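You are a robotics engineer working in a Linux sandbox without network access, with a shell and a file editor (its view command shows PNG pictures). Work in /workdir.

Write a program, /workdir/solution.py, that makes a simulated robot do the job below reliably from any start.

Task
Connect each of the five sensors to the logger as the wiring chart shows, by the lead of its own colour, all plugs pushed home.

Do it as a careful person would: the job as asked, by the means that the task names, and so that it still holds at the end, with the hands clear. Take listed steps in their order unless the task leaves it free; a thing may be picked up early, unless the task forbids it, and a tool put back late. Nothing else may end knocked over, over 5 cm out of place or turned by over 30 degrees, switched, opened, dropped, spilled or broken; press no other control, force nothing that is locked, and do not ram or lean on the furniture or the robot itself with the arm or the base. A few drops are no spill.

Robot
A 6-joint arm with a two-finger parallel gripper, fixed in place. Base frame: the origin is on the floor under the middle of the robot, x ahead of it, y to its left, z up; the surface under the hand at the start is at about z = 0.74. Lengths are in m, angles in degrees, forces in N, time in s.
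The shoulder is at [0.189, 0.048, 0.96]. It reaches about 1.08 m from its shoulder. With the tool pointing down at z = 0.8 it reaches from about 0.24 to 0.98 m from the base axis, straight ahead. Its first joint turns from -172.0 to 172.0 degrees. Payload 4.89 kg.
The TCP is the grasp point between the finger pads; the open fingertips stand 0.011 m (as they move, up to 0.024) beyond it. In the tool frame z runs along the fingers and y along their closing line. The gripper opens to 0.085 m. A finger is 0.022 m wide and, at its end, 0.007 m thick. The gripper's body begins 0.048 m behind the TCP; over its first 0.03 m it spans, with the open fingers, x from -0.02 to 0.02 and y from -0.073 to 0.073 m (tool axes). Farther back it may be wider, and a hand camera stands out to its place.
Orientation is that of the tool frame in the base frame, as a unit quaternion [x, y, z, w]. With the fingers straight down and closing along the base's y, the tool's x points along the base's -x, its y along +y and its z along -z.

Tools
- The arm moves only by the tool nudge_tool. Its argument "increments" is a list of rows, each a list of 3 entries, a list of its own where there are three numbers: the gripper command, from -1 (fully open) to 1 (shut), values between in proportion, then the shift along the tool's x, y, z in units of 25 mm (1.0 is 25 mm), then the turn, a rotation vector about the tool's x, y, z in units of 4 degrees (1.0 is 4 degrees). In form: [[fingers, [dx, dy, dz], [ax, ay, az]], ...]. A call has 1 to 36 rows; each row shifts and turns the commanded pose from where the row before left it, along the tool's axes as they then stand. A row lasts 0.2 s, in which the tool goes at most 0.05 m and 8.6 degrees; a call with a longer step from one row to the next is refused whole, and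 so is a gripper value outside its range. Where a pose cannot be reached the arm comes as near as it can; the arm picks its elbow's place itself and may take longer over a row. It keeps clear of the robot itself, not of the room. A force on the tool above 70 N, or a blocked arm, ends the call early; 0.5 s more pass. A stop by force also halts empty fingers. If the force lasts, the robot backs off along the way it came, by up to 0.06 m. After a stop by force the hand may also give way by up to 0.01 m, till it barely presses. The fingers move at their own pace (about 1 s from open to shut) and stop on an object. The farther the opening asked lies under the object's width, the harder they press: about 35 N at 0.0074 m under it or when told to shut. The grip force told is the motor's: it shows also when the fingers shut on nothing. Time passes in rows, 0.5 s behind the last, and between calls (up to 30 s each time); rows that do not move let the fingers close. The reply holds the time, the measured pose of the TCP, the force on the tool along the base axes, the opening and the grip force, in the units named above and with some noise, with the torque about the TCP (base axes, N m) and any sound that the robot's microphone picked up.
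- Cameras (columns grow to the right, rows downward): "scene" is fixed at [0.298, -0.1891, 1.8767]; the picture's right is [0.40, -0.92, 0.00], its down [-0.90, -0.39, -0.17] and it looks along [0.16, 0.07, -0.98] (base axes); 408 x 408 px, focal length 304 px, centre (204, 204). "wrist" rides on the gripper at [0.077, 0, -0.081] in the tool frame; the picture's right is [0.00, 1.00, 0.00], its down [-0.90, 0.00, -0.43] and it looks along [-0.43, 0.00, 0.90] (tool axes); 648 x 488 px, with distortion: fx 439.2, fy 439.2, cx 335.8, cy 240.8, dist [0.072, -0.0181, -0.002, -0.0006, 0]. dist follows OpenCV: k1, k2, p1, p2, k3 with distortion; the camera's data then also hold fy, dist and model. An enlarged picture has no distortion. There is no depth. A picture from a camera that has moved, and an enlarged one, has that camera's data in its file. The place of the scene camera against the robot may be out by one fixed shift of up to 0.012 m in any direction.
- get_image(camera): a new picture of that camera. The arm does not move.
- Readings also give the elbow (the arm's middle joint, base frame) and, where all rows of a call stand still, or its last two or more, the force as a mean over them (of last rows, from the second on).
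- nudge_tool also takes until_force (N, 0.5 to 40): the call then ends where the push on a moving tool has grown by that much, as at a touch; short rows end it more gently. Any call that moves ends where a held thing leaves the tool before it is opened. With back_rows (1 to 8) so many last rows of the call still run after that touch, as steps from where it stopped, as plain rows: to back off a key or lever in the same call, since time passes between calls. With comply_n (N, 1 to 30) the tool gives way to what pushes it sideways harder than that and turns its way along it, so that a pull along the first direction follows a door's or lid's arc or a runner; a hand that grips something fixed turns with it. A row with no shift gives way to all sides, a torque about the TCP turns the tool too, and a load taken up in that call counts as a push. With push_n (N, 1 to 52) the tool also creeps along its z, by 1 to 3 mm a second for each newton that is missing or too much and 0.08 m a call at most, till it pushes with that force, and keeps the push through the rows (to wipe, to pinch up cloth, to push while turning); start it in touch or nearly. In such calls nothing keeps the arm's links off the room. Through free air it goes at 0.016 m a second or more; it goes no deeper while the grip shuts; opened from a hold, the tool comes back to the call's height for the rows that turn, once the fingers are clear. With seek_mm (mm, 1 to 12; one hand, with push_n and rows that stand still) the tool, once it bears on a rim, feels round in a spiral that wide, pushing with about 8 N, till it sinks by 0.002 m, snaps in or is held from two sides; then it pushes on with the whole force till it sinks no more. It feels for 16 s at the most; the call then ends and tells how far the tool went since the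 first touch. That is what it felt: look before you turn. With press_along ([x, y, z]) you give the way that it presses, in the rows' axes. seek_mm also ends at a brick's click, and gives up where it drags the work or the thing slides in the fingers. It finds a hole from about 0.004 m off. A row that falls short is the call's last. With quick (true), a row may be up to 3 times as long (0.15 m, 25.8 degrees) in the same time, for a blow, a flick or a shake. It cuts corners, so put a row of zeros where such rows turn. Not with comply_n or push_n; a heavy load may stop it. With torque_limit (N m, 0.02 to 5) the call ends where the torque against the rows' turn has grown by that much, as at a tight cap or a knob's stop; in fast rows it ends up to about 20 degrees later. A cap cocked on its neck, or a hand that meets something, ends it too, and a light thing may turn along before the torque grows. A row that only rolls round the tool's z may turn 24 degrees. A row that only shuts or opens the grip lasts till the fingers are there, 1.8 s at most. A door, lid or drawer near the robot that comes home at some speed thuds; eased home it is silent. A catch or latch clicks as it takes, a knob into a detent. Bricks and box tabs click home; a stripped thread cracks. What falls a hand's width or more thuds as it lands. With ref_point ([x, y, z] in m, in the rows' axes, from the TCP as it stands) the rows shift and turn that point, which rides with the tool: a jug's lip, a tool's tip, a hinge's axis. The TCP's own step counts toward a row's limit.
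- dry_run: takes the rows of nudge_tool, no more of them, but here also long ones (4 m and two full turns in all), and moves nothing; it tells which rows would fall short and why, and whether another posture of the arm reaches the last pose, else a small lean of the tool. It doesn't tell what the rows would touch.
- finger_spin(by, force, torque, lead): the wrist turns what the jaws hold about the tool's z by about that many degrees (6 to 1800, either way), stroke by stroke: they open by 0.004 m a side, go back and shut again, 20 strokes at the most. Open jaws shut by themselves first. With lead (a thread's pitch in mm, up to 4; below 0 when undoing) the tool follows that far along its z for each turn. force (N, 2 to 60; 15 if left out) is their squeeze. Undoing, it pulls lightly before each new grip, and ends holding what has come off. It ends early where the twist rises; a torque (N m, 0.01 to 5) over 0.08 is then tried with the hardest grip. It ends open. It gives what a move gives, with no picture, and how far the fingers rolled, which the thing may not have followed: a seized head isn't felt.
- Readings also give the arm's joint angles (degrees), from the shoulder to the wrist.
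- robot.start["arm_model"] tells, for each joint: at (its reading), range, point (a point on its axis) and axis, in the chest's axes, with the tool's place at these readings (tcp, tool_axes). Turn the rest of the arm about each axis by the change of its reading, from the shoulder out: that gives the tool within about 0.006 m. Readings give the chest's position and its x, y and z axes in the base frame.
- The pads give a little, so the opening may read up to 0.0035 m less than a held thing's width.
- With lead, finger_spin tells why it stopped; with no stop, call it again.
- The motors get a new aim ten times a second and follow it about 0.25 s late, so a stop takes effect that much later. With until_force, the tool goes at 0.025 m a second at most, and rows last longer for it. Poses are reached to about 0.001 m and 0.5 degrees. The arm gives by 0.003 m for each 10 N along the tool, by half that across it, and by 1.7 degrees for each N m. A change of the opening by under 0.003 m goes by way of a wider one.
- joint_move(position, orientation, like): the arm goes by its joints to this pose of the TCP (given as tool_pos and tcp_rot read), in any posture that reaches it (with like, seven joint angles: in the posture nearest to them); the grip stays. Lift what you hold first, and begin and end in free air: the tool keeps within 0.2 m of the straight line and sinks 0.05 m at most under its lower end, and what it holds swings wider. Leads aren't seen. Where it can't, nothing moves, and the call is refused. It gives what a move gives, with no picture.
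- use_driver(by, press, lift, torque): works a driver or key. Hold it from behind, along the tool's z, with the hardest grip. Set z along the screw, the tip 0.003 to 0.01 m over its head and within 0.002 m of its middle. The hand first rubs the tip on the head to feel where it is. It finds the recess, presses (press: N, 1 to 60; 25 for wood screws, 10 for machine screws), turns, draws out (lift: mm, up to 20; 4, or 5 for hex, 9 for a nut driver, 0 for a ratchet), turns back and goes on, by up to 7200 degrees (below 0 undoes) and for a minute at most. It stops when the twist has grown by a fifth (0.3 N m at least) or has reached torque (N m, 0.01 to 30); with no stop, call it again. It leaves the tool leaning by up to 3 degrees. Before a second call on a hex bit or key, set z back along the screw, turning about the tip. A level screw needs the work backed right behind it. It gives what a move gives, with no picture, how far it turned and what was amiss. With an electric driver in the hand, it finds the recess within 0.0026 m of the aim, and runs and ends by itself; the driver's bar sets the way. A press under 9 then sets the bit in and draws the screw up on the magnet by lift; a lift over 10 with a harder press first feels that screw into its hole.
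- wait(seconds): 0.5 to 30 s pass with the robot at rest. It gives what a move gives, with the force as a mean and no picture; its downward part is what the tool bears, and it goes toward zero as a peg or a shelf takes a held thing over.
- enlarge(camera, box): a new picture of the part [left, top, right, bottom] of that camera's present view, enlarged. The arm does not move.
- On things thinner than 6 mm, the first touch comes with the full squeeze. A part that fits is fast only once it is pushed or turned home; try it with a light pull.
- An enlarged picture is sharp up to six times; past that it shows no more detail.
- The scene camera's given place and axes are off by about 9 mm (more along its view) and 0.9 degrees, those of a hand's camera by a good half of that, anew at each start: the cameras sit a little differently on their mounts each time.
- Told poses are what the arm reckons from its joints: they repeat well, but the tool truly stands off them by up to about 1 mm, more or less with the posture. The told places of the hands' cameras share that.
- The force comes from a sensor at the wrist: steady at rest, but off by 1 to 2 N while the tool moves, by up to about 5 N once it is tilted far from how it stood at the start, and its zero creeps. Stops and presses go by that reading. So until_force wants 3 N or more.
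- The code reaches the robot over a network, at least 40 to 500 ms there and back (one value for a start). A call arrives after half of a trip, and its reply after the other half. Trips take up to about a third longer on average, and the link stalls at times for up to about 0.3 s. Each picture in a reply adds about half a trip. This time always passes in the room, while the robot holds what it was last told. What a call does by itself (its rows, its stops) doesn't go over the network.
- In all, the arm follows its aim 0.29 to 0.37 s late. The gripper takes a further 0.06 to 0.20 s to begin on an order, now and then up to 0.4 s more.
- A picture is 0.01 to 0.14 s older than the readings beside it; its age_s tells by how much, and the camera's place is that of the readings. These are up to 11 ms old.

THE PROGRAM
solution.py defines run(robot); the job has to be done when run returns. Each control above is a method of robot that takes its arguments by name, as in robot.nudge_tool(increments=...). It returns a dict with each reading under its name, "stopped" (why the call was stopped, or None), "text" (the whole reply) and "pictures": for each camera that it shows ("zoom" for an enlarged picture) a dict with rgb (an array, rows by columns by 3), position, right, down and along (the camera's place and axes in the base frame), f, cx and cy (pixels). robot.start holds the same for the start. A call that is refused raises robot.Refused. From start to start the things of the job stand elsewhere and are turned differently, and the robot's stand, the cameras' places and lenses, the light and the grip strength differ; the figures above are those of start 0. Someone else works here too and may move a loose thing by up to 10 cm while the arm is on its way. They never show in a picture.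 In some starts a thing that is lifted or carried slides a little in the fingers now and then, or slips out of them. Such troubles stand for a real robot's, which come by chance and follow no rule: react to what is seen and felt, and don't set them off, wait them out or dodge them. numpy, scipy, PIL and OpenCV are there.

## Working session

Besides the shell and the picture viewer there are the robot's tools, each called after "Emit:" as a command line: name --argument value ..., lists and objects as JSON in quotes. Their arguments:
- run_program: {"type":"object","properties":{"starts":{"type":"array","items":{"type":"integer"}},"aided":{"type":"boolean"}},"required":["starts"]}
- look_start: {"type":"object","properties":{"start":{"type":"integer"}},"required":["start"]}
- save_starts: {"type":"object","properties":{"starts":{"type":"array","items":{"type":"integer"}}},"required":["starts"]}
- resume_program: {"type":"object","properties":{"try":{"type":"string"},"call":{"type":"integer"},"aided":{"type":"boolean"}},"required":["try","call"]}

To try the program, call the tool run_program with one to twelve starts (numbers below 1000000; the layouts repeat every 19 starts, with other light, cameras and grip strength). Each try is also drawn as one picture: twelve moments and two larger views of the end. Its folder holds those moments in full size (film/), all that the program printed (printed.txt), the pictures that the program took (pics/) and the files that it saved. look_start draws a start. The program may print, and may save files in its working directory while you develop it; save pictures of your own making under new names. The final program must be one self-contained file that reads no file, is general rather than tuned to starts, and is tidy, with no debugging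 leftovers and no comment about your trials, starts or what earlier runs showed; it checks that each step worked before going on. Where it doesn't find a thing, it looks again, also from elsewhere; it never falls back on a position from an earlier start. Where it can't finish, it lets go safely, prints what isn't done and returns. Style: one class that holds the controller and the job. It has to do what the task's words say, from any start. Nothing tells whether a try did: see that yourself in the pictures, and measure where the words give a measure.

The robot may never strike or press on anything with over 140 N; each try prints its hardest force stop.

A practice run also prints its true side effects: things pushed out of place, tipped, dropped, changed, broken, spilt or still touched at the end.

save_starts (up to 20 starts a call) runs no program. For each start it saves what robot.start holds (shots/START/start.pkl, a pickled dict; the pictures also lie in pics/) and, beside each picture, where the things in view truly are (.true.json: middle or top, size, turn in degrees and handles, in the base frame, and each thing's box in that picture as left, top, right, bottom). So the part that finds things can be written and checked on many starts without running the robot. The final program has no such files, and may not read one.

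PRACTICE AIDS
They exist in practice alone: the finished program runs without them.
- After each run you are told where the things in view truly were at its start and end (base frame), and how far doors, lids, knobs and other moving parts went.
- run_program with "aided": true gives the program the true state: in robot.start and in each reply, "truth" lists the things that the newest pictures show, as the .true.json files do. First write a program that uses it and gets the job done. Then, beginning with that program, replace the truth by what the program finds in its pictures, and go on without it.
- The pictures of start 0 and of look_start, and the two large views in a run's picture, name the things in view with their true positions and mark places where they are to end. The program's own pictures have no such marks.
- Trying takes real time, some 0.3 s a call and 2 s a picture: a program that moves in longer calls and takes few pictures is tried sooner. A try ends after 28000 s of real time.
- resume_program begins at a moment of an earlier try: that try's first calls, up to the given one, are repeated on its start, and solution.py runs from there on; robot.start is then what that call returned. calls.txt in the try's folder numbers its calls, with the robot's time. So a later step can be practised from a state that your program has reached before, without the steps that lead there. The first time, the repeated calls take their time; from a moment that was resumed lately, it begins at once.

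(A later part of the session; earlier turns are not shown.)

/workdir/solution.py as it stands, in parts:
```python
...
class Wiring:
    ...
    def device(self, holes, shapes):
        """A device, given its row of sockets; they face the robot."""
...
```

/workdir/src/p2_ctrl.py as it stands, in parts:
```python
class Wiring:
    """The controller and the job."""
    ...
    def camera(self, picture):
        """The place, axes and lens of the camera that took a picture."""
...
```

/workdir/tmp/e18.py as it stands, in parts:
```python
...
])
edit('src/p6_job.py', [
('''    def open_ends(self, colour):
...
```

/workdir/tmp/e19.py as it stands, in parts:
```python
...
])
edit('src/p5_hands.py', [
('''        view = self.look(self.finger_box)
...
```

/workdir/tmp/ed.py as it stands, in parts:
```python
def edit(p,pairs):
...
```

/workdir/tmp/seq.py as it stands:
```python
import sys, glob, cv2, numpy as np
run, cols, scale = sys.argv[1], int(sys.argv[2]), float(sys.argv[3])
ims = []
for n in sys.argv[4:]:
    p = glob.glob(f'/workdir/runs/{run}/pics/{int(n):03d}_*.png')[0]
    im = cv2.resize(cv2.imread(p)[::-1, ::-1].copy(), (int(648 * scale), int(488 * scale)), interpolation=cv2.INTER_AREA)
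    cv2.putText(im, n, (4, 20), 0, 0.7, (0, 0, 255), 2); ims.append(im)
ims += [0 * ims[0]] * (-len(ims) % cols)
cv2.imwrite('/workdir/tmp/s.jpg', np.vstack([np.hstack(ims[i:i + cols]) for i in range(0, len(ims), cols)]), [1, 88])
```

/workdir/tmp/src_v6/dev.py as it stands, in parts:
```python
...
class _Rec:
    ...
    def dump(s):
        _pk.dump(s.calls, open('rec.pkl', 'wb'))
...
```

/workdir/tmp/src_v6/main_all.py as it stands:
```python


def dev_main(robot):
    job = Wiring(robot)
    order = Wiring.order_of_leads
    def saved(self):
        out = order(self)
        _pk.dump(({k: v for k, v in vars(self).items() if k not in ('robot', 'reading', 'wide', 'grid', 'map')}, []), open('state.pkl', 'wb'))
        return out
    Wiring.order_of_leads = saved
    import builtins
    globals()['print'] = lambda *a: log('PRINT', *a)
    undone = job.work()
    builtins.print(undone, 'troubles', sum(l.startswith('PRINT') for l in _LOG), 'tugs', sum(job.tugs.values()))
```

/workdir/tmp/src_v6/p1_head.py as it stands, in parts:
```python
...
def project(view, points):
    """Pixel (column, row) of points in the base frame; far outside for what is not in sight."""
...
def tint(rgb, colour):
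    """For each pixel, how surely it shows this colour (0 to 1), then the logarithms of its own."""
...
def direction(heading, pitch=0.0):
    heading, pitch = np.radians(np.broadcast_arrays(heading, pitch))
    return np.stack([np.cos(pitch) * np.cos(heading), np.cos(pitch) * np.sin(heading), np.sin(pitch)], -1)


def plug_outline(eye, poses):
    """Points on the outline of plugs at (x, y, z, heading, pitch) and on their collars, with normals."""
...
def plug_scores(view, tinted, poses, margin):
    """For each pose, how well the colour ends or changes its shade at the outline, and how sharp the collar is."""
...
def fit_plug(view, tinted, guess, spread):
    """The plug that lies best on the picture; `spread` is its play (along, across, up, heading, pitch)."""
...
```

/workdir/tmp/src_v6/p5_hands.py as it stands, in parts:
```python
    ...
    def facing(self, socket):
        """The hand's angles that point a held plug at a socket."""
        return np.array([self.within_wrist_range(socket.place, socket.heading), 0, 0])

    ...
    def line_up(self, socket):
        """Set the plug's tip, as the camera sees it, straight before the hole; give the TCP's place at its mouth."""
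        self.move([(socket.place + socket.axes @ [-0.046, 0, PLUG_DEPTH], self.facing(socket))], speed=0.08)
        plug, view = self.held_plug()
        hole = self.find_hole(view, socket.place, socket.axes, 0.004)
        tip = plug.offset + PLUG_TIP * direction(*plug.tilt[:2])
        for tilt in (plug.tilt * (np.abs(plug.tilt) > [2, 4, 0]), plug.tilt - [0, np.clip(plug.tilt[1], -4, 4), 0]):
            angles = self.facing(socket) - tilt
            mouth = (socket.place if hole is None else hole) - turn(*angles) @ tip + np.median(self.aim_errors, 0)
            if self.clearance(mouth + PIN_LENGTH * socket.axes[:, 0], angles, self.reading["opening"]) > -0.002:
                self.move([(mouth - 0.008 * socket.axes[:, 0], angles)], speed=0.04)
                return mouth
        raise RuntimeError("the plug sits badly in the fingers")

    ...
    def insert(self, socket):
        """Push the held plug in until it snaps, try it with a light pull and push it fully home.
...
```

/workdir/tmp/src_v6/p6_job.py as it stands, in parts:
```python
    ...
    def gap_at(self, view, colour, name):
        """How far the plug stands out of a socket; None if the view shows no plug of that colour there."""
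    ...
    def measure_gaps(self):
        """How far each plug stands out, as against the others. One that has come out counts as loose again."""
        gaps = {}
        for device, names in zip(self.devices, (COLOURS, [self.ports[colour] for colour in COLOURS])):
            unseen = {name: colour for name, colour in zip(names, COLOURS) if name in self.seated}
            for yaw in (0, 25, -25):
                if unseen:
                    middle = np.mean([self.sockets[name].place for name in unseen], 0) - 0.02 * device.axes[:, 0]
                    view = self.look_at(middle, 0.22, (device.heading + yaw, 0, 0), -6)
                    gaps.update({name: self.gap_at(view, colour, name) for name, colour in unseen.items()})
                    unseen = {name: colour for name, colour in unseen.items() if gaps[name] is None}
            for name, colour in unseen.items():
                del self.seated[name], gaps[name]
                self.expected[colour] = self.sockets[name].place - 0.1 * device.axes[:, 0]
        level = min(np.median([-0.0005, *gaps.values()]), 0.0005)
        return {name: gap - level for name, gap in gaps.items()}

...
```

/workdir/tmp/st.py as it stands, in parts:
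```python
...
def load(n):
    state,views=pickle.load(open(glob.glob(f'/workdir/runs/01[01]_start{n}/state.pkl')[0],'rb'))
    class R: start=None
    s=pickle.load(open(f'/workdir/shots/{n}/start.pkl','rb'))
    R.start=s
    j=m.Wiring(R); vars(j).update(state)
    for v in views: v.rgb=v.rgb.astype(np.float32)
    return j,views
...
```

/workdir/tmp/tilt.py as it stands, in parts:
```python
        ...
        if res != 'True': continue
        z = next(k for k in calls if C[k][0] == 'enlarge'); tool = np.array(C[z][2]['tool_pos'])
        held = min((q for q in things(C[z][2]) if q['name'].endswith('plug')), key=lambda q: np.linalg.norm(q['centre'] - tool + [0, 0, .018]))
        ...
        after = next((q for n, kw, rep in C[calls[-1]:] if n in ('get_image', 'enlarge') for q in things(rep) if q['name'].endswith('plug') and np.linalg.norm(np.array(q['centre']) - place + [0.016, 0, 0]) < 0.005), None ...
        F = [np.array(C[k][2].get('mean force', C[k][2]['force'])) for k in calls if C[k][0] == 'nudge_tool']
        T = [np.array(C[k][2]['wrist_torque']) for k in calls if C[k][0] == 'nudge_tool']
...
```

```bash
cd /workdir && sed -i "s/tool = np.array(C\[z\]\[2\]\['tool_pos'\])/tool = np.array(C[z - 1][2]['tool_pos'])/" tmp/tilt.py && python3 tmp/tilt.py '016_*' '017_*'
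```

```text
239 est-true in hand: mean 2.20 sd 1.21
red est-true 2.35 +- 0.78 true in hand 0.9 after -0.1 +- 1.0
ora est-true 1.46 +- 0.86 true in hand 1.4 after 0.4 +- 1.1
yel est-true 1.52 +- 0.51 true in hand 0.9 after 0.4 +- 0.8
gre est-true 3.52 +- 1.50 true in hand 0.9 after -1.4 +- 1.5
blu est-true 2.16 +- 0.82 true in hand 0.5 after -0.1 +- 1.3
residual -20 -4 n 20 after -3.0 out 20 Fz 2.1 Ty 0.237
residual -4 -2.5 n 19 after -1.7 out 9 Fz 4.2 Ty 0.182
residual -2.5 -1.5 n 17 after -0.9 out 1 Fz 5.3 Ty 0.200
residual -1.5 1.5 n 172 after 0.3 out 5 Fz 5.6 Ty 0.205
residual 1.5 2.5 n 7 after 2.1 out 2 Fz 6.2 Ty 0.350
residual 2.5 4 n 3 after 2.0 out 1 Fz 8.0 Ty 0.243
residual 4 20 n 1 after 3.0 out 1 Fz 0.5 Ty 0.520
after vs out [(-5, 1, 1), (-4, 1, 1), (-3, 20, 20), (-2, 16, 8), (-1, 19, 0), (0, 117, 0), (1, 48, 2), (2, 13, 3), (3, 4, 4), (4, 0, 0), (5, 0, 0)]
```

```bash
cd /workdir && python3 - <<'EOF'
import pickle, numpy as np
rows = pickle.load(open('tmp/tilt.pkl', 'rb')); A = np.array([r[1:] for r in rows], float); est, true = A[:, 0], A[:, 1]
for lo, hi in ((-30, -1), (-1, 1), (1, 2), (2, 3), (3, 4), (4, 5), (5, 6), (6, 8), (8, 12), (12, 30)):
    s = (est >= lo) & (est < hi)
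    if s.any(): print(lo, hi, s.sum(), 'est %.1f true %.1f +- %.1f' % (est[s].mean(), true[s].mean(), true[s].std()), np.unique(true[s], return_counts=True))
def rep(name, corr):
    r = true - corr; print(name, 'mean %.2f sd %.2f  |r|>2: %d  |r|>3: %d' % (r.mean(), r.std(), (abs(r) > 2).sum(), (abs(r) > 3).sum()))
rep('now', est * (abs(est) > 4))
rep('bias', est - 2.2)
for b, dead in ((2.0, 1.0), (1.5, 1.5), (1.5, 2.0), (1.0, 2.0)):
    e = est - b; rep(f'soft {b} {dead}', e - np.clip(e, -dead, dead))
for b, dead in ((2.5, 2), (2.5, 3), (3, 2)):
    e = est - b; rep(f'hard {b} {dead}', e * (abs(e) > dead))
print('height offset vs bias', np.corrcoef(est - true, A[:, 9])[0, 1], np.corrcoef(est - true, A[:, 8])[0, 1])
EOF
```

```text
-30 -1 4 est -2.0 true -3.5 +- 2.9 (array([-8., -3.,  0.]), array([1, 2, 1]))
-1 1 16 est 0.3 true -1.0 +- 1.0 (array([-3., -2., -1.,  0.]), array([1, 5, 3, 7]))
1 2 68 est 1.6 true 0.0 +- 0.3 (array([-1.,  0.,  1.]), array([ 2, 62,  4]))
2 3 58 est 2.5 true 0.3 +- 0.5 (array([0., 1., 2.]), array([44, 12,  2]))
3 4 37 est 3.5 true 0.5 +- 1.0 (array([0., 1., 2., 3.]), array([28,  2,  3,  4]))
4 5 22 est 4.4 true 1.2 +- 2.3 (array([-1.,  0.,  1.,  2.,  3.,  4., 10.]), array([ 2, 10,  2,  5,  1,  1,  1]))
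5 6 14 est 5.4 true 3.2 +- 1.3 (array([0., 2., 3., 4., 5.]), array([1, 3, 3, 5, 2]))
6 8 4 est 6.6 true 4.0 +- 0.7 (array([3., 4., 5.]), array([1, 2, 1]))
8 12 13 est 9.4 true 6.3 +- 1.2 (array([4., 5., 6., 7., 9.]), array([1, 2, 4, 5, 1]))
12 30 3 est 15.4 true 13.7 +- 5.9 (array([ 9., 10., 22.]), array([1, 1, 1]))
now mean -0.61 sd 1.71  |r|>2: 52  |r|>3: 28
bias mean 0.00 sd 1.21  |r|>2: 16  |r|>3: 5
soft 2.0 1.0 mean 0.11 sd 1.07  |r|>2: 15  |r|>3: 3
soft 1.5 1.5 mean 0.06 sd 1.11  |r|>2: 15  |r|>3: 3
soft 1.5 2.0 mean 0.21 sd 1.17  |r|>2: 18  |r|>3: 4
soft 1.0 2.0 mean 0.03 sd 1.15  |r|>2: 16  |r|>3: 3
hard 2.5 2 mean 0.22 sd 1.13  |r|>2: 17  |r|>3: 3
hard 2.5 3 mean 0.38 sd 1.27  |r|>2: 21  |r|>3: 7
hard 3 2 mean 0.48 sd 1.15  |r|>2: 22  |r|>3: 5
height offset vs bias -0.2511493753011761 0.3427616158673016
```

```bash
cd /workdir && python3 tmp/seq.py 019_start129 4 0.55 396 411 419 430; ls runs/019_start129/pics/*.png | xargs -n1 basename | tr '\n' ' ' | sed 's/.png//g; s/_wrist/w/g; s/_zoom/z/g'; sed -n '356,378p' runs/019_start129/calls.txt | tr '\n' ';' | sed 's/nudge_tool/n/g'
```

```text
000_scene 000w 003w 006w 008w 016w 018w 021w 023w 026w 028w 031w 033w 036w 038w 041w 043w 046w 048w 057z 078z 094w 096w 104z 117z 132w 135w 143z 160z 174w 176w 184z 197z 210w 212w 219z 231z 243w 246w 253z 269z 282w 285w 292z 303z 317w 319w 326z 340z 354w 356w 364z 373z 387w 389w 396z 411z 419z 430w 432w 439z 451z 464w 467w 356 799.0 s n;357 801.8 s n;358 803.2 s n;359 805.0 s n;360 805.1 s enlarge;361 807.0 s n;362 809.0 s n;363 810.8 s n;364 812.2 s n;365 815.1 s n;366 816.7 s n;367 816.8 s enlarge;368 818.8 s n;369 820.7 s n;370 822.5 s n;371 824.1 s n;372 825.7 s n;373 827.0 s n;374 828.4 s n;375 829.6 s n;376 831.0 s n;377 833.3 s n;378 833.4 s get_image;
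```

View /workdir/tmp/s.jpg

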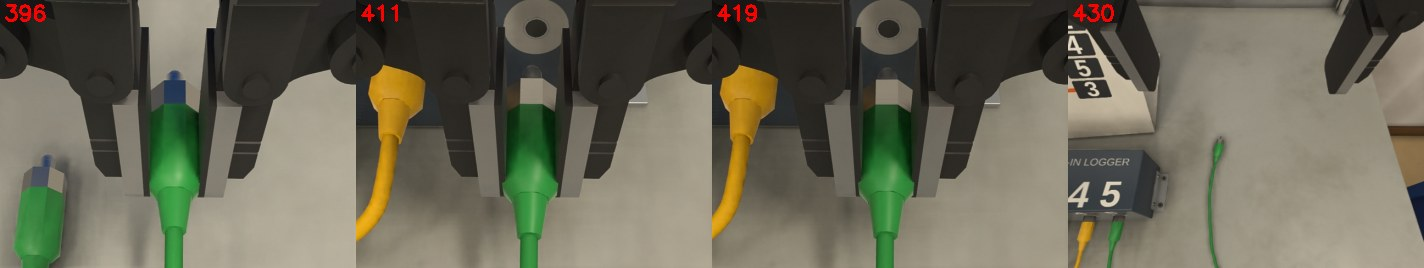

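```bash
cd /workdir && cat runs/019_start129/pics/411_zoom.json | tr -d ' \n' | cut -c1-500; echo; cat > tmp/t21.py <<'EOF'
import sys, json, glob, cv2, numpy as np, pickle
sys.path.insert(0, '/workdir'); import solution as S
from types import SimpleNamespace
from scipy.spatial.transform import Rotation as R
def estimate(png, colour, white, mount=np.zeros(6)):
    j = json.load(open(png[:-4] + '.json')); rgb = cv2.imread(png)[..., ::-1]
    job = S.Wiring.__new__(S.Wiring); job.mount = mount
    v = job.camera({**j, 'rgb': rgb}); v.rgb = rgb.astype(np.float32) / 255 / white; v.open = np.ones(rgb.shape[:2], np.uint8)
    tool = v.told_eye + [0.077, 0, -0.082]
    tinted = S.tint(v.rgb, colour)
    guesses = np.array([np.r_[tool + [a, 0, -S.PLUG_DEPTH], 0, 0] for a in np.linspace(-0.012, 0.012, 25)])
    guess = guesses[S.plug_scores(v, tinted, guesses, 0.0015).argmax()]
    fits = [S.fit_plug(v, tinted, guess + [0, 0, 0, 0, p], [0.003, 0.001, 0.003, 2, 6]) for p in (-14, 0, 14)]
    return v, tool, fits
if __name__ == '__main__':
    d = '/workdir/runs/019_start129/pics/'
    rgb = cv2.imread(d + '003_wrist.png')[..., ::-1].astype(np.float32) / 255
    grey = rgb[(rgb.min(2) > 0.7 * rgb.max(2)) & (rgb.max(2) > 0.3)]; white = np.median(grey / grey.mean(1, keepdims=True), 0)
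    ims = []
    for n, c in ((411, 'green'), (419, 'green'), (451, 'green')):
        v, tool, fits = estimate(f'{d}{n}_zoom.png', c, white)
        print(n, [(np.round((f.place - tool) * 1000, 1).tolist(), round(f.pitch, 1), round(f.fine, 3)) for f in fits])
        f = max(fits, key=lambda f: f.fine - 0.001 * abs(f.pitch)); im = np.clip(v.rgb[..., ::-1] ** 0.7 * 255, 0, 255).astype(np.uint8).copy()
        pts = S.project(v, S.plug_outline(v.eye, np.r_[f.place, f.heading, f.pitch][None])[0][0])
        for p in pts: cv2.circle(im, tuple(np.rint(p).astype(int).tolist()), 1, (255, 0, 255), -1)
        x = int(pts[:, 0].mean()); ims.append(im[:, x - 100:x + 100][::-1, ::-1])
    cv2.imwrite('/workdir/tmp/s.jpg', np.hstack(ims), [1, 95])
EOF
python3 tmp/t21.py
```

```text
{"position":[0.3648,-0.299,0.8883],"right":[0.0102,0.9999,0.0041],"down":[0.9018,-0.011,0.4319],"along":[0.4319,-0.0008,-0.9019],"f":886.7,"cx":339.0,"cy":26.7,"age_s":0.022}

411 [([1.6, -1.7, -23.4], np.float64(6.9), np.float64(0.574)), ([1.8, -1.7, -23.7], np.float64(7.5), np.float64(0.619)), ([2.1, -1.7, -24.1], np.float64(8.8), np.float64(0.623))]
419 [([0.5, -2.5, -22.8], np.float64(4.5), np.float64(0.508)), ([0.8, -2.5, -23.2], np.float64(5.3), np.float64(0.545)), ([1.1, -2.5, -23.6], np.float64(6.2), np.float64(0.541))]
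451 [([-2.8, -2.0, -17.5], np.float64(-13.3), np.float64(0.322)), ([2.3, -2.3, -23.8], np.float64(1.7), np.float64(0.483)), ([-3.5, -2.0, -18.1], np.float64(9.3), np.float64(0.32))]
```

View /workdir/tmp/s.jpg

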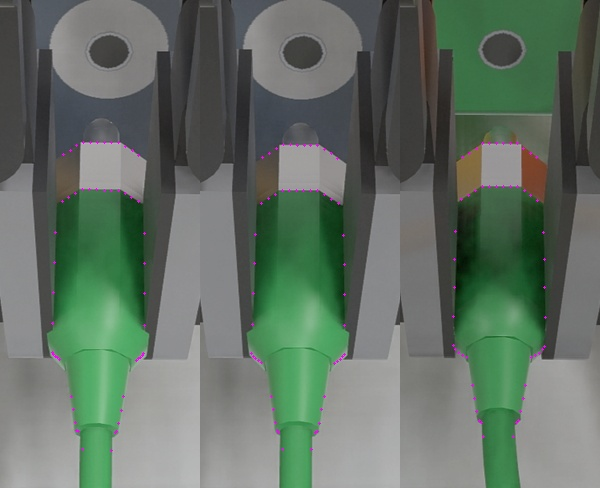

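```bash
cd /workdir && cat > tmp/t22.py <<'EOF'
import sys, json, glob, cv2, numpy as np, pickle, re
sys.path.insert(0, '/workdir'); import solution as S
from scipy.spatial.transform import Rotation as R
cv2.setNumThreads(1)
def things(rep):
    T = rep.get('truth') or []
    return T['things'] if isinstance(T, dict) else T
def collect():
    out = []
    for d in sorted(glob.glob('/workdir/runs/01[67]_*')):
        C = pickle.load(open(d + '/rec.pkl', 'rb')); st = pickle.load(open(d + '/state.pkl', 'rb'))[0]
        zs = sorted(glob.glob(d + '/pics/*_zoom.png'), key=lambda p: int(p.split('/')[-1].split('_')[0]))
        ks = [k for k, c in enumerate(C) if c[0] == 'enlarge']
        if len(zs) != len(ks): print('mismatch', d, len(zs), len(ks)); continue
        for k, png in zip(ks, zs):
            tool = np.array(C[k - 1][2]['tool_pos'])
            if not 0.80 < tool[2] < 0.812 or abs(C[k - 1][2]['tcp_rot'][1]) < 0.999: continue
            near = [q for q in things(C[k][2]) if q['name'].endswith('plug') and np.linalg.norm(q['centre'] - tool + [0, 0, .018]) < 0.015]
            if near: out.append(dict(png=png, pic=C[k][2]['pictures']['zoom'], mount=st['mount'], white=st['white'], tool=tool, colour=near[0]['name'].split()[0], pitch=near[0]['tilt'] - 90, centre=np.array(near[0]['centre'])))
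    return out
def outline(shoulder=-0.01, sr=0.0067, end=-0.022, body=0.0066, br=0.0064, er=0.0029):
    return np.array([(p, body, 0) for p in (0.009, 0.004, -0.001, -0.006)] + [(shoulder, sr, s) for s in (0.3, 0.5, 0.7, 0.85, 1.0)]
        + [(p, br + 0.16 * p, 0.16) for p in (end + 0.005, end + 0.003, end + 0.001)] + [(end, er, 0.5), (end, er, 0.8), (end - 0.003, 0.002, 0)])
def one(a):
    e, kw = a; S.PLUG_OUTLINE = outline(**kw)
    rgb = cv2.imread(e['png'])[..., ::-1]; job = S.Wiring.__new__(S.Wiring); job.mount = e['mount']
    v = job.camera({**e['pic'], 'rgb': rgb}); v.rgb = rgb.astype(np.float32) / 255 / e['white']; v.open = np.ones(rgb.shape[:2], np.uint8)
    tinted = S.tint(v.rgb, e['colour'])
    guesses = np.array([np.r_[e['tool'] + [a, 0, -S.PLUG_DEPTH], 0, 0] for a in np.linspace(-0.012, 0.012, 25)])
    guess = guesses[S.plug_scores(v, tinted, guesses, 0.0015).argmax()]
    fits = [S.fit_plug(v, tinted, guess + [0, 0, 0, 0, p], [0.003, 0.001, 0.003, 2, 6]) for p in (-14, 0, 14)]
    f = max(fits, key=lambda f: f.fine - 0.001 * abs(f.pitch))
    tip = f.place + 0.03 * S.direction(f.heading, f.pitch) - (e['centre'] + 0.026 * S.direction(0, e['pitch']))
    return f.pitch - e['pitch'], f.fine, f.score, tip[0] * 1000, tip[2] * 1000
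if __name__ == '__main__':
    from multiprocessing import Pool
    try: E = pickle.load(open('/workdir/tmp/zooms.pkl', 'rb'))
    except Exception: E = collect(); pickle.dump(E, open('/workdir/tmp/zooms.pkl', 'wb'))
    E = E[::int(sys.argv[1])]; cols = np.array([e['colour'] for e in E]); print(len(E))
    with Pool(2) as P:
        for kw in sys.argv[2:]:
            A = np.array(P.map(one, [(e, eval(f'dict({kw})')) for e in E])); d = np.clip(A[:, 0], -8, 8)
            print(f'{kw:48s} err {d.mean():.2f} sd {d.std():.2f} >2.5: {(abs(d - np.median(d)) > 2.5).sum()} fine {A[:, 1].mean():.3f} minscore {A[:, 2].min():.2f} tip x {A[:, 3].mean():.1f} z {A[:, 4].mean():.1f}+-{A[:, 4].std():.1f} |', ' '.join(f'{c[0]} {d[cols == c].mean():.1f}+-{d[cols == c].std():.1f}' for c in S.COLOURS), flush=True)
EOF
time OMP_NUM_THREADS=1 OPENBLAS_NUM_THREADS=1 python3 tmp/t22.py 3 "" "shoulder=-0.0093" "end=-0.0213" "shoulder=-0.0093,end=-0.0213" "shoulder=-0.0086,sr=0.0069,end=-0.0213" "shoulder=-0.0093,end=-0.0213,body=0.0068"
```

```text
98
                                                 err 2.10 sd 1.06 >2.5: 3 fine 0.690 minscore 0.83 tip x 0.5 z 1.5+-1.2 | r 2.5+-1.0 o 1.3+-0.8 y 1.5+-0.5 g 3.5+-0.6 b 1.9+-0.6
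shoulder=-0.0093                                 err 1.50 sd 1.12 >2.5: 3 fine 0.681 minscore 0.84 tip x 0.0 z 1.8+-1.2 | r 1.9+-0.7 o 0.6+-0.7 y 0.9+-0.6 g 3.1+-0.6 b 1.3+-0.7
end=-0.0213                                      err 2.34 sd 0.99 >2.5: 4 fine 0.667 minscore 0.83 tip x 0.5 z 1.6+-1.3 | r 2.5+-1.1 o 1.7+-1.0 y 1.9+-0.5 g 3.4+-0.6 b 2.4+-0.6
shoulder=-0.0093,end=-0.0213                     err 2.14 sd 1.06 >2.5: 3 fine 0.681 minscore 0.84 tip x -0.6 z 2.7+-1.3 | r 2.6+-0.8 o 1.3+-0.9 y 1.6+-0.6 g 3.4+-0.6 b 2.0+-0.6
shoulder=-0.0086,sr=0.0069,end=-0.0213           err 2.27 sd 1.04 >2.5: 2 fine 0.666 minscore 0.84 tip x -0.6 z 2.7+-1.2 | r 2.6+-0.6 o 1.4+-1.1 y 1.9+-0.5 g 3.5+-0.5 b 2.2+-0.7
shoulder=-0.0093,end=-0.0213,body=0.0068         err 2.54 sd 1.11 >2.5: 3 fine 0.670 minscore 0.84 tip x -0.4 z 2.6+-1.3 | r 3.0+-0.8 o 1.6+-0.9 y 2.0+-0.6 g 3.9+-0.5 b 2.4+-0.7
real	1m49.167s
user	3m19.622s
sys	0m3.954s
```

```bash
cd /workdir && python3 - <<'EOF'
s = open('tmp/t22.py').read()
s = s.replace("def outline(shoulder=-0.01, sr=0.0067, end=-0.022, body=0.0066, br=0.0064, er=0.0029):", "def outline(shoulder=-0.01, sr=0.0067, end=-0.022, body=0.0066, br=0.0064, er=0.0029, sides=(0.009, 0.004, -0.001, -0.006), collar=(0.012, 0.02)):\n    S.PLUG_COLLAR = collar")
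s = s.replace("for p in (0.009, 0.004, -0.001, -0.006)]", "for p in sides]")
open('tmp/t22.py', 'w').write(s)
EOF
time OMP_NUM_THREADS=1 OPENBLAS_NUM_THREADS=1 python3 tmp/t22.py 3 "body=0.0063" "sides=()" "sides=(),shoulder=-0.0093" "body=0.0064,shoulder=-0.0093" "body=0.0064,shoulder=-0.0093,br=0.0066,er=0.0031" "sides=(),shoulder=-0.0093,br=0.0066,er=0.0031" "shoulder=-0.0093,end=-0.0224" "shoulder=-0.009,sr=0.007"
```

```text
98
body=0.0063                                      err 1.79 sd 1.10 >2.5: 4 fine 0.676 minscore 0.82 tip x 0.4 z 1.6+-1.2 | r 2.2+-1.1 o 1.1+-0.9 y 1.2+-0.4 g 3.1+-0.9 b 1.6+-0.6
sides=()                                         err 2.28 sd 1.13 >2.5: 4 fine 0.715 minscore 0.83 tip x 0.6 z 1.5+-1.2 | r 2.8+-0.9 o 1.4+-0.8 y 1.5+-0.5 g 3.8+-0.7 b 2.1+-0.6
sides=(),shoulder=-0.0093                        err 1.61 sd 1.18 >2.5: 2 fine 0.704 minscore 0.83 tip x 0.1 z 1.8+-1.2 | r 2.2+-0.8 o 0.6+-0.7 y 0.8+-0.6 g 3.2+-0.6 b 1.5+-0.7
body=0.0064,shoulder=-0.0093                     err 1.15 sd 1.09 >2.5: 3 fine 0.675 minscore 0.83 tip x -0.2 z 1.9+-1.2 | r 1.6+-1.0 o 0.3+-0.8 y 0.5+-0.5 g 2.5+-0.6 b 1.0+-0.6
body=0.0064,shoulder=-0.0093,br=0.0066,er=0.0031 err 1.87 sd 0.98 >2.5: 2 fine 0.651 minscore 0.82 tip x 0.8 z 1.2+-1.1 | r 2.3+-0.9 o 1.2+-0.9 y 1.4+-0.5 g 2.9+-0.7 b 1.8+-0.7
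sides=(),shoulder=-0.0093,br=0.0066,er=0.0031    err 2.51 sd 1.06 >2.5: 3 fine 0.681 minscore 0.83 tip x 1.1 z 1.1+-1.1 | r 2.9+-0.7 o 1.7+-1.0 y 1.9+-0.5 g 3.8+-0.6 b 2.5+-0.8
shoulder=-0.0093,end=-0.0224                     err 1.26 sd 1.01 >2.5: 1 fine 0.668 minscore 0.84 tip x 0.3 z 1.4+-1.4 | r 1.4+-0.9 o 0.5+-0.8 y 0.7+-0.5 g 2.6+-0.5 b 1.3+-0.6
shoulder=-0.009,sr=0.007                         err 1.98 sd 1.06 >2.5: 2 fine 0.674 minscore 0.84 tip x 0.3 z 1.7+-1.2 | r 2.4+-0.5 o 1.1+-1.0 y 1.6+-0.5 g 3.3+-0.6 b 1.8+-0.8
real	2m3.564s
user	3m48.812s
sys	0m3.889s
```

```bash
cd /workdir && cat > tmp/e21.py <<'EOF'
import sys
sys.path.insert(0, 'tmp')
from ed import edit
edit('src/p5_hands.py', [
('''        """Set the plug's tip, as the camera sees it, straight before the hole; give the TCP's place at its mouth."""
''', '''        """Set the plug's tip, as the camera sees it, straight before the hole; give the TCP's place at its mouth.

        The hand leans to make up for the plug's tilt, less what the picture leaves in doubt: in the shade
        of the fingers a level plug can seem to point a little upward. Where room is short it leans less.
        """
'''),
('''        for tilt in (plug.tilt * (np.abs(plug.tilt) > [2, 4, 0]), plug.tilt - [0, np.clip(plug.tilt[1], -4, 4), 0]):
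            angles = self.facing(socket) - tilt
''', '''        for doubt in (((-1, 0, 0), (1, 3, 0)), ((-1, -2, 0), (1, 5, 0))):
            angles = self.facing(socket) - plug.tilt + np.clip(plug.tilt, *doubt)
''')])
edit('src/p6_job.py', [
('''        """How far each plug stands out, as against the others. One that has come out counts as loose again."""
''', '''        """How far each plug stands out, as against the others. One that has come out counts as loose again.

        The line of sight is nearly upright, so that a plug's height is not mistaken for its depth.
        """
'''),
('''(device.heading + yaw, 0, 0), -6)''', '''(device.heading + yaw, -8, 0), -14)''')])
EOF
python3 tmp/e21.py && ./build.sh final && python3 tmp/lint.py; awk 'length>120{print FILENAME": "FNR": "length}' solution.py; sed -i "s/'wide', /'wrist', /" src/main_all.py; ./build.sh main_all; grep -n "^_DROP" src/dev.py
```

```text
1597 solution.py
once: ['__init__', 'run']
attrs never read: {None}
self attrs undefined: set() | clash: set()
1709 solution.py
80:_DROP = 0.0
```

Emit:
run_program --starts '[129,135,136,123,115,102,108,105]' --aided true

```text
start 129: the program ran to its end; ended at 861 s after 399 calls; force stops 0; side effects: none; picture: runs/020_start129/film.png
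truly, at the start (base frame, m): red lead middle [0.568, 0.167, 0.743]; blue lead middle [0.613, -0.43, 0.743]; blue plug middle [0.762, -0.46, 0.747], turned -124.0 degrees; blue plug middle [0.737, -0.496, 0.747], turned -124.0 degrees; yellow plug middle [0.584, 0.338, 0.747], turned -80.0 degrees; yellow plug middle [0.591, 0.295, 0.747], turned -80.0 degrees; green lead middle [0.596, -0.578, 0.743]; green plug middle [0.74, -0.543, 0.747], turned -85.0 degrees; green plug middle [0.744, -0.587, 0.747], turned -85.0 degrees; orange lead middle [0.462, -0.358, 0.743]; orange plug middle [0.612, -0.354, 0.747], turned -103.0 degrees; orange plug middle [0.602, -0.397, 0.747], turned -103.0 degrees
truly, at the end (base frame, m): red lead middle [0.374, -0.034, 0.768]; red plug middle [0.474, -0.183, 0.788], turned -90.0 degrees; blue lead middle [0.353, -0.036, 0.765]; blue plug middle [0.474, -0.144, 0.788], turned -91.0 degrees; yellow lead middle [0.377, -0.115, 0.774]; yellow plug middle [0.474, 0.03, 0.788], turned -90.0 degrees; yellow plug middle [0.474, -0.263, 0.788], turned 103.0 degrees; green lead middle [0.375, -0.157, 0.779]; green plug middle [0.474, -0.014, 0.789], turned 90.0 degrees; green plug middle [0.473, -0.302, 0.789], turned -91.0 degrees; orange lead middle [0.348, -0.137, 0.758]; orange plug middle [0.473, -0.223, 0.787], turned -91.0 degrees; orange plug middle [0.474, -0.058, 0.787], turned -90.0 degrees; wiring chart middle [0.718, -0.097, 0.873], turned -85.0 degrees
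[] troubles 0 tugs 1

start 135: the program ran to its end; ended at 929 s after 448 calls; force stops 0; side effects: none; picture: runs/020_start135/film.png
truly, at the start (base frame, m): red lead middle [0.665, 0.224, 0.743]; red plug middle [0.815, 0.228, 0.747], turned -101.0 degrees; red plug middle [0.807, 0.185, 0.747], turned -94.0 degrees; blue lead middle [0.816, -0.466, 0.746]; blue plug middle [0.92, -0.365, 0.747], turned -52.0 degrees; blue plug middle [0.947, -0.399, 0.747], turned -52.0 degrees; yellow lead middle [0.582, 0.253, 0.743]; yellow plug middle [0.7, 0.333, 0.747], turned -75.0 degrees; yellow plug middle [0.741, 0.266, 0.748], turned -72.0 degrees; green lead middle [0.714, -0.522, 0.744]; green plug middle [0.856, -0.537, 0.747], turned -105.0 degrees; green plug middle [0.855, -0.582, 0.747], turned -106.0 degrees; orange lead middle [0.691, -0.453, 0.744]; orange plug middle [0.839, -0.43, 0.747], turned -89.0 degrees; orange plug middle [0.834, -0.474, 0.747], turned -94.0 degrees
truly, at the end (base frame, m): red lead middle [0.582, -0.037, 0.771]; red plug middle [0.674, -0.183, 0.788], turned 94.0 degrees; red plug middle [0.674, 0.118, 0.788], turned 90.0 degrees; blue lead middle [0.563, -0.035, 0.771]; blue plug middle [0.674, 0.074, 0.788], turned -90.0 degrees; blue plug middle [0.674, -0.144, 0.788], turned 90.0 degrees; yellow lead middle [0.577, -0.116, 0.772]; yellow plug middle [0.674, 0.03, 0.788], turned -90.0 degrees; yellow plug middle [0.674, -0.263, 0.788], turned 90.0 degrees; green lead middle [0.57, -0.157, 0.77]; green plug middle [0.674, -0.302, 0.788], turned -91.0 degrees; green plug middle [0.674, -0.014, 0.788], turned -90.0 degrees; orange lead middle [0.551, -0.13, 0.777]; orange plug middle [0.674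, -0.223, 0.788], turned 90.0 degrees; orange plug middle [0.674, -0.058, 0.788], turned 90.0 degrees; wiring chart middle [0.921, -0.074, 0.873], turned -95.0 degrees
[] troubles 1 tugs 4

start 136: the program ran to its end; ended at 1008 s after 413 calls; force stops 0; side effects: none; picture: runs/020_start136/film.png
truly, at the start (base frame, m): red lead middle [0.565, 0.147, 0.743]; red plug middle [0.71, 0.178, 0.747], turned -86.0 degrees; red plug middle [0.713, 0.134, 0.747], turned -86.0 degrees; yellow lead middle [0.576, 0.285, 0.743]; yellow plug middle [0.724, 0.299, 0.747], turned -93.0 degrees; yellow plug middle [0.721, 0.255, 0.747], turned -93.0 degrees; green lead middle [0.715, -0.701, 0.743]; green plug middle [0.837, -0.618, 0.747], turned -65.0 degrees; green plug middle [0.856, -0.658, 0.747], turned -65.0 degrees; orange lead middle [0.679, -0.496, 0.743]; orange plug middle [0.796, -0.406, 0.747], turned -61.0 degrees; orange plug middle [0.817, -0.444, 0.747], turned -61.0 degrees
truly, at the end (base frame, m): red lead middle [0.531, -0.082, 0.771]; red plug middle [0.624, 0.068, 0.788], turned -90.0 degrees; red plug middle [0.624, -0.233, 0.788], turned 90.0 degrees; blue lead middle [0.53, -0.106, 0.772]; blue plug middle [0.624, -0.194, 0.788], turned -91.0 degrees; blue plug middle [0.624, 0.024, 0.788], turned -90.0 degrees; yellow lead middle [0.522, -0.164, 0.776]; yellow plug middle [0.624, -0.02, 0.788], turned -89.0 degrees; yellow plug middle [0.624, -0.312, 0.788], turned 52.0 degrees; green lead middle [0.525, -0.206, 0.782]; green plug middle [0.624, -0.064, 0.788], turned -90.0 degrees; green plug middle [0.624, -0.352, 0.788], turned 90.0 degrees; orange lead middle [0.496, -0.191, 0.763]; orange plug middle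 [0.624, -0.273, 0.787], turned -90.0 degrees; orange plug middle [0.624, -0.108, 0.788], turned -90.0 degrees; wiring chart middle [0.888, -0.112, 0.873], turned -99.0 degrees
[] troubles 0 tugs 2

start 123: the program ran to its end; ended at 865 s after 397 calls; force stops 0; side effects: none; picture: runs/020_start123/film.png
truly, at the start (base frame, m): red lead middle [0.612, 0.088, 0.743]; red plug middle [0.762, 0.089, 0.747], turned -105.0 degrees; red plug middle [0.751, 0.047, 0.747], turned -105.0 degrees; blue lead middle [0.62, -0.659, 0.743]; blue plug middle [0.747, -0.583, 0.747], turned -68.0 degrees; blue plug middle [0.764, -0.624, 0.747], turned -68.0 degrees; yellow lead middle [0.427, 0.166, 0.743]; yellow plug middle [0.574, 0.182, 0.747], turned -92.0 degrees; yellow plug middle [0.572, 0.138, 0.747], turned -92.0 degrees; green lead middle [0.528, -0.814, 0.743]; green plug middle [0.645, -0.723, 0.747], turned -61.0 degrees; green plug middle [0.667, -0.761, 0.747], turned -61.0 degrees; orange lead middle [0.65, -0.511, 0.743]; orange plug middle [0.791, -0.457, 0.747], turned -87.0 degrees; orange plug middle [0.793, -0.501, 0.747], turned -87.0 degrees; wiring chart middle [0.787, -0.208, 0.873], turned -90.0 degrees
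truly, at the end (base frame, m): red lead middle [0.431, -0.183, 0.773]; red plug middle [0.524, -0.032, 0.788], turned -89.0 degrees; red plug middle [0.524, -0.334, 0.788], turned 90.0 degrees; blue lead middle [0.405, -0.216, 0.776]; blue plug middle [0.524, -0.294, 0.788], turned -90.0 degrees; blue plug middle [0.524, -0.076, 0.788], turned -89.0 degrees; yellow lead middle [0.41, -0.255, 0.768]; yellow plug middle [0.524, -0.413, 0.788], turned -90.0 degrees; yellow plug middle [0.524, -0.12, 0.788], turned -90.0 degrees; green lead middle [0.425, -0.304, 0.781]; green plug middle [0.524, -0.164, 0.788], turned -89.0 degrees; green plug middle [0.524, -0.452, 0.788], turned 91.0 degrees; orange lead middle [0.409, -0.272, 0.768]; orange plug middle [0.524, -0.208, 0.788], turned -90.0 degrees; orange plug middle [0.524, -0.373, 0.788], turned -91.0 degrees; wiring chart middle [0.787, -0.208, 0.873], turned -90.0 degrees
[] troubles 1 tugs 2

start 115: the program ran to its end; ended at 875 s after 392 calls; force stops 0; side effects: none; picture: runs/020_start115/film.png
truly, at the start (base frame, m): red lead middle [0.506, 0.059, 0.743]; red plug middle [0.658, 0.063, 0.747], turned -97.0 degrees; red plug middle [0.645, 0.021, 0.747], turned -94.0 degrees; blue lead middle [0.496, -0.689, 0.744]; blue plug middle [0.638, -0.634, 0.747], turned -74.0 degrees; blue plug middle [0.639, -0.68, 0.747], turned -72.0 degrees; yellow lead middle [0.387, 0.073, 0.744]; yellow plug middle [0.533, 0.102, 0.747], turned -90.0 degrees; yellow plug middle [0.535, 0.057, 0.747], turned -87.0 degrees; green lead middle [0.596, -0.654, 0.743]; green plug middle [0.735, -0.7, 0.747], turned -113.0 degrees; green plug middle [0.717, -0.74, 0.747], turned -114.0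 degrees; orange lead middle [0.522, -0.532, 0.743]; orange plug middle [0.669, -0.514, 0.747], turned -92.0 degrees; orange plug middle [0.668, -0.558, 0.747], turned -92.0 degrees
truly, at the end (base frame, m): red lead middle [0.38, -0.184, 0.772]; red plug middle [0.474, -0.032, 0.788], turned -89.0 degrees; red plug middle [0.474, -0.333, 0.788], turned 90.0 degrees; blue lead middle [0.364, -0.179, 0.774]; blue plug middle [0.474, -0.076, 0.788], turned -90.0 degrees; blue plug middle [0.474, -0.293, 0.788], turned -91.0 degrees; yellow lead middle [0.378, -0.266, 0.771]; yellow plug middle [0.474, -0.12, 0.787], turned -89.0 degrees; yellow plug middle [0.474, -0.413, 0.788], turned 86.0 degrees; green lead middle [0.366, -0.308, 0.772]; green plug middle [0.474, -0.452, 0.788], turned -90.0 degrees; green plug middle [0.474, -0.164, 0.788], turned -90.0 degrees; orange lead middle [0.347, -0.286, 0.759]; orange plug middle [0.474, -0.373, 0.788], turned -90.0 degrees; orange plug middle [0.474, -0.208, 0.787], turned -90.0 degrees; wiring chart middle [0.79, -0.268, 0.873], turned -99.0 degrees
[] troubles 0 tugs 1

start 102: the program ran to its end; ended at 1206 s after 530 calls; force stops 0; side effects: none; picture: runs/020_start102/film.png
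truly, at the start (base frame, m): red lead middle [0.579, 0.108, 0.767]; red plug middle [0.703, 0.175, 0.747], turned -76.0 degrees; red plug middle [0.713, 0.132, 0.747], turned -76.0 degrees; blue lead middle [0.445, -0.506, 0.743]; blue plug middle [0.591, -0.533, 0.747], turned -109.0 degrees; blue plug middle [0.577, -0.573, 0.747], turned -109.0 degrees; yellow lead middle [0.436, 0.194, 0.743]; yellow plug middle [0.567, 0.265, 0.747], turned -70.0 degrees; yellow plug middle [0.582, 0.223, 0.747], turned -70.0 degrees; green lead middle [0.556, -0.586, 0.743]; green plug middle [0.697, -0.54, 0.747], turned -81.0 degrees; green plug middle [0.704, -0.584, 0.747], turned -81.0 degrees; orange lead middle [0.696, -0.406, 0.77]; orange plug middle [0.673, -0.322, 0.747], turned -85.0 degrees
truly, at the end (base frame, m): red lead middle [0.444, -0.089, 0.764]; red plug middle [0.524, 0.068, 0.788], turned -89.0 degrees; red plug middle [0.524, -0.233, 0.788], turned 84.0 degrees; blue lead middle [0.404, -0.085, 0.766]; blue plug middle [0.523, -0.194, 0.787], turned -90.0 degrees; blue plug middle [0.524, 0.024, 0.788], turned -90.0 degrees; yellow lead middle [0.43, -0.166, 0.765]; yellow plug middle [0.524, -0.02, 0.788], turned -89.0 degrees; yellow plug middle [0.524, -0.312, 0.788], turned 81.0 degrees; green lead middle [0.409, -0.21, 0.773]; green plug middle [0.524, -0.352, 0.788], turned -90.0 degrees; green plug middle [0.524, -0.064, 0.788], turned -90.0 degrees; orange lead middle [0.413, -0.196, 0.759]; orange plug middle [0.523, -0.108, 0.788], turned -89.0 degrees; orange plug middle [0.524, -0.273, 0.788], turned -90.0 degrees; wiring chart middle [0.872, -0.245, 0.873], turned -92.0 degrees
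[] troubles 3 tugs 0

start 108: the program ran to its end; ended at 928 s after 376 calls; force stops 0; side effects: none; picture: runs/020_start108/film.png
truly, at the start (base frame, m): red lead middle [0.467, 0.278, 0.743]; red plug middle [0.615, 0.271, 0.747], turned -101.0 degrees; red plug middle [0.606, 0.228, 0.747], turned -101.0 degrees; blue lead middle [0.548, -0.459, 0.743]; blue plug middle [0.692, -0.423, 0.747], turned -84.0 degrees; blue plug middle [0.696, -0.467, 0.747], turned -84.0 degrees; yellow lead middle [0.454, 0.429, 0.743]; yellow plug middle [0.596, 0.387, 0.747], turned -115.0 degrees; yellow plug middle [0.578, 0.347, 0.747], turned -115.0 degrees; green lead middle [0.588, -0.604, 0.743]; green plug middle [0.718, -0.532, 0.747], turned -70.0 degrees; green plug middle [0.733, -0.573, 0.747], turned -70.0 degrees; orange lead middle [0.474, -0.394, 0.743]; orange plug middle [0.606, -0.326, 0.747], turned -71.0 degrees; orange plug middle [0.62, -0.368, 0.747], turned -71.0 degrees
truly, at the end (base frame, m): red lead middle [0.382, 0.018, 0.773]; red plug middle [0.474, 0.168, 0.788], turned -90.0 degrees; red plug middle [0.474, -0.133, 0.788], turned 90.0 degrees; blue lead middle [0.357, 0.004, 0.783]; blue plug middle [0.474, 0.124, 0.788], turned -90.0 degrees; blue plug middle [0.474, -0.094, 0.788], turned -90.0 degrees; yellow lead middle [0.355, -0.052, 0.774]; yellow plug middle [0.474, -0.212, 0.788], turned -90.0 degrees; yellow plug middle [0.474, 0.08, 0.788], turned -90.0 degrees; green lead middle [0.373, -0.106, 0.782]; green plug middle [0.474, 0.036, 0.789], turned 90.0 degrees; green plug middle [0.474, -0.252, 0.788], turned -90.0 degrees; orange lead middle [0.368, -0.061, 0.777]; orange plug middle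 [0.474, -0.008, 0.788], turned 79.0 degrees; orange plug middle [0.474, -0.173, 0.788], turned -90.0 degrees; wiring chart middle [0.823, -0.128, 0.873], turned -82.0 degrees
[] troubles 0 tugs 0

start 105: the program ran to its end; ended at 999 s after 466 calls; force stops 0; side effects: none; picture: runs/020_start105/film.png
truly, at the start (base frame, m): red lead middle [0.601, 0.179, 0.743]; red plug middle [0.741, 0.227, 0.747], turned -79.0 degrees; red plug middle [0.749, 0.184, 0.747], turned -80.0 degrees; blue lead middle [0.7, -0.459, 0.743]; blue plug middle [0.847, -0.476, 0.747], turned -106.0 degrees; blue plug middle [0.836, -0.519, 0.747], turned -101.0 degrees; yellow lead middle [0.654, 0.325, 0.743]; yellow plug middle [0.802, 0.32, 0.747], turned -100.0 degrees; yellow plug middle [0.794, 0.277, 0.747], turned -100.0 degrees; green lead middle [0.649, -0.592, 0.743]; green plug middle [0.797, -0.591, 0.747], turned -98.0 degrees; green plug middle [0.791, -0.635, 0.747], turned -98.0 degrees; orange lead middle [0.598, -0.441, 0.745]; orange plug middle [0.742, -0.399, 0.747], turned -79.0 degrees; orange plug middle [0.741, -0.425, 0.747], turned -72.0 degrees
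truly, at the end (base frame, m): red lead middle [0.535, -0.031, 0.768]; red plug middle [0.624, 0.118, 0.788], turned 91.0 degrees; red plug middle [0.624, -0.183, 0.788], turned -90.0 degrees; blue lead middle [0.493, -0.057, 0.77]; blue plug middle [0.624, -0.144, 0.788], turned -90.0 degrees; blue plug middle [0.624, 0.074, 0.788], turned -90.0 degrees; yellow lead middle [0.528, -0.117, 0.764]; yellow plug middle [0.624, -0.262, 0.787], turned -90.0 degrees; yellow plug middle [0.623, 0.03, 0.787], turned -89.0 degrees; green lead middle [0.517, -0.159, 0.77]; green plug middle [0.624, -0.302, 0.788], turned -90.0 degrees; green plug middle [0.624, -0.014, 0.788], turned -90.0 degrees; orange lead middle [0.499, -0.126, 0.765]; orange plug middle [0.624, -0.058, 0.787], turned -90.0 degrees; orange plug middle [0.624, -0.223, 0.787], turned 88.0 degrees; wiring chart middle [0.884, -0.126, 0.873], turned -87.0 degrees
[] troubles 1 tugs 3
```

```bash
cd /workdir; python3 tmp/tilt.py '020_*' | tail -9; for s in 129 102 105 135; do echo $s $(grep "gap_at" runs/020_start$s/log.txt | tail -10 | sed -E 's/.*, (\w+), (\w+)\] = (\S+).*/\2:\3/' | awk -F: '{printf "%s:%.2f ", $1, $2*1000}'); done; grep -c "> push_home" runs/020_*/log.txt | grep -v ":0"; grep -n "^PRINT" runs/020_*/log.txt | cut -c6-120; grep -c "gap_at.*None" runs/020_*/log.txt | grep -v ":0"; python3 - <<'EOF'
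import pickle, numpy as np
for r in pickle.load(open('/workdir/tmp/tilt.pkl', 'rb')):
    if abs(r[4]) >= 2 or r[5]: print(r[0], 'est %.1f true %d hand %.1f after %d out %d' % r[1:6])
EOF
```

```text
yel est-true 1.26 +- 0.52 true in hand 1.2 after 0.6 +- 1.0
gre est-true 3.45 +- 0.59 true in hand 1.1 after -0.9 +- 0.9
blu est-true 1.97 +- 0.49 true in hand 0.9 after 0.2 +- 1.0
residual -4 -2.5 n 2 after -1.5 out 1 Fz 1.0 Ty 0.205
residual -2.5 -1.5 n 1 after -2.0 out 0 Fz 4.3 Ty 0.190
residual -1.5 1.5 n 72 after 0.2 out 2 Fz 4.7 Ty 0.212
residual 1.5 2.5 n 5 after 2.2 out 2 Fz 6.5 Ty 0.354
residual 2.5 4 n 1 after 3.0 out 1 Fz 4.0 Ty 0.320
after vs out [(-5, 0, 0), (-4, 0, 0), (-3, 1, 1), (-2, 4, 0), (-1, 8, 0), (0, 39, 0), (1, 18, 0), (2, 9, 3), (3, 2, 2), (4, 0, 0), (5, 0, 0)]
129 red:-0.07 orange:0.32 yellow:0.14 green:-0.08 blue:0.11 2:-0.23 3:-0.13 4:-0.03 5:0.04 1:-0.17
102 red:-0.84 orange:-0.28 yellow:-0.68 green:-0.84 blue:-0.73 2:-0.69 3:-0.90 4:-0.41 5:-0.82 1:-0.14
105 red:-0.60 orange:-0.19 yellow:-0.23 green:-0.68 blue:-0.49 2:-0.53 3:-0.37 4:-0.07 5:-0.50 1:-0.57
135 red:-1.46 orange:-1.24 yellow:-1.46 green:-1.40 blue:-1.40 2:-0.90 3:-0.84 4:-0.67 5:-0.80 1:-0.84
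020_start102/log.txt:360:PRINT Trouble: the plug sits badly in the fingers.
020_start102/log.txt:395:PRINT Trouble: the plug sits badly in the fingers.
020_start102/log.txt:432:PRINT Trouble: the plug sits badly in the fingers.
020_start105/log.txt:82:PRINT Trouble: the plug sits badly in the fingers.
020_start123/log.txt:425:PRINT Trouble: the fingers met something on their way down.
020_start135/log.txt:406:PRINT Trouble: the fingers did not shut on the lead alone.
ora est 2.9 true 3 hand -0.5 after 3 out 49
ora est 2.9 true 2 hand -0.6 after 2 out 49
blu est 10.5 true 8 hand -7.6 after 2 out 49
yel est 4.9 true 4 hand -2.3 after 3 out 49
yel est 2.6 true 1 hand -0.3 after 2 out 0
ora est 0.3 true 0 hand -0.3 after 2 out 0
ora est 2.6 true 1 hand -0.2 after 2 out 0
gre est 4.7 true 1 hand -1.9 after -2 out 0
ora est 4.1 true 3 hand -1.5 after 2 out 0
yel est 4.2 true 4 hand -1.6 after 2 out 0
blu est 0.1 true -1 hand -0.2 after -2 out 0
ora est 8.0 true 7 hand -5.0 after 2 out 49
gre est 8.1 true 3 hand -5.7 after -3 out 49
gre est 6.2 true 3 hand -3.3 after -2 out 0
blu est -0.9 true -3 hand 0.8 after -2 out 0
ora est 6.2 true 5 hand -3.4 after 2 out 0
```

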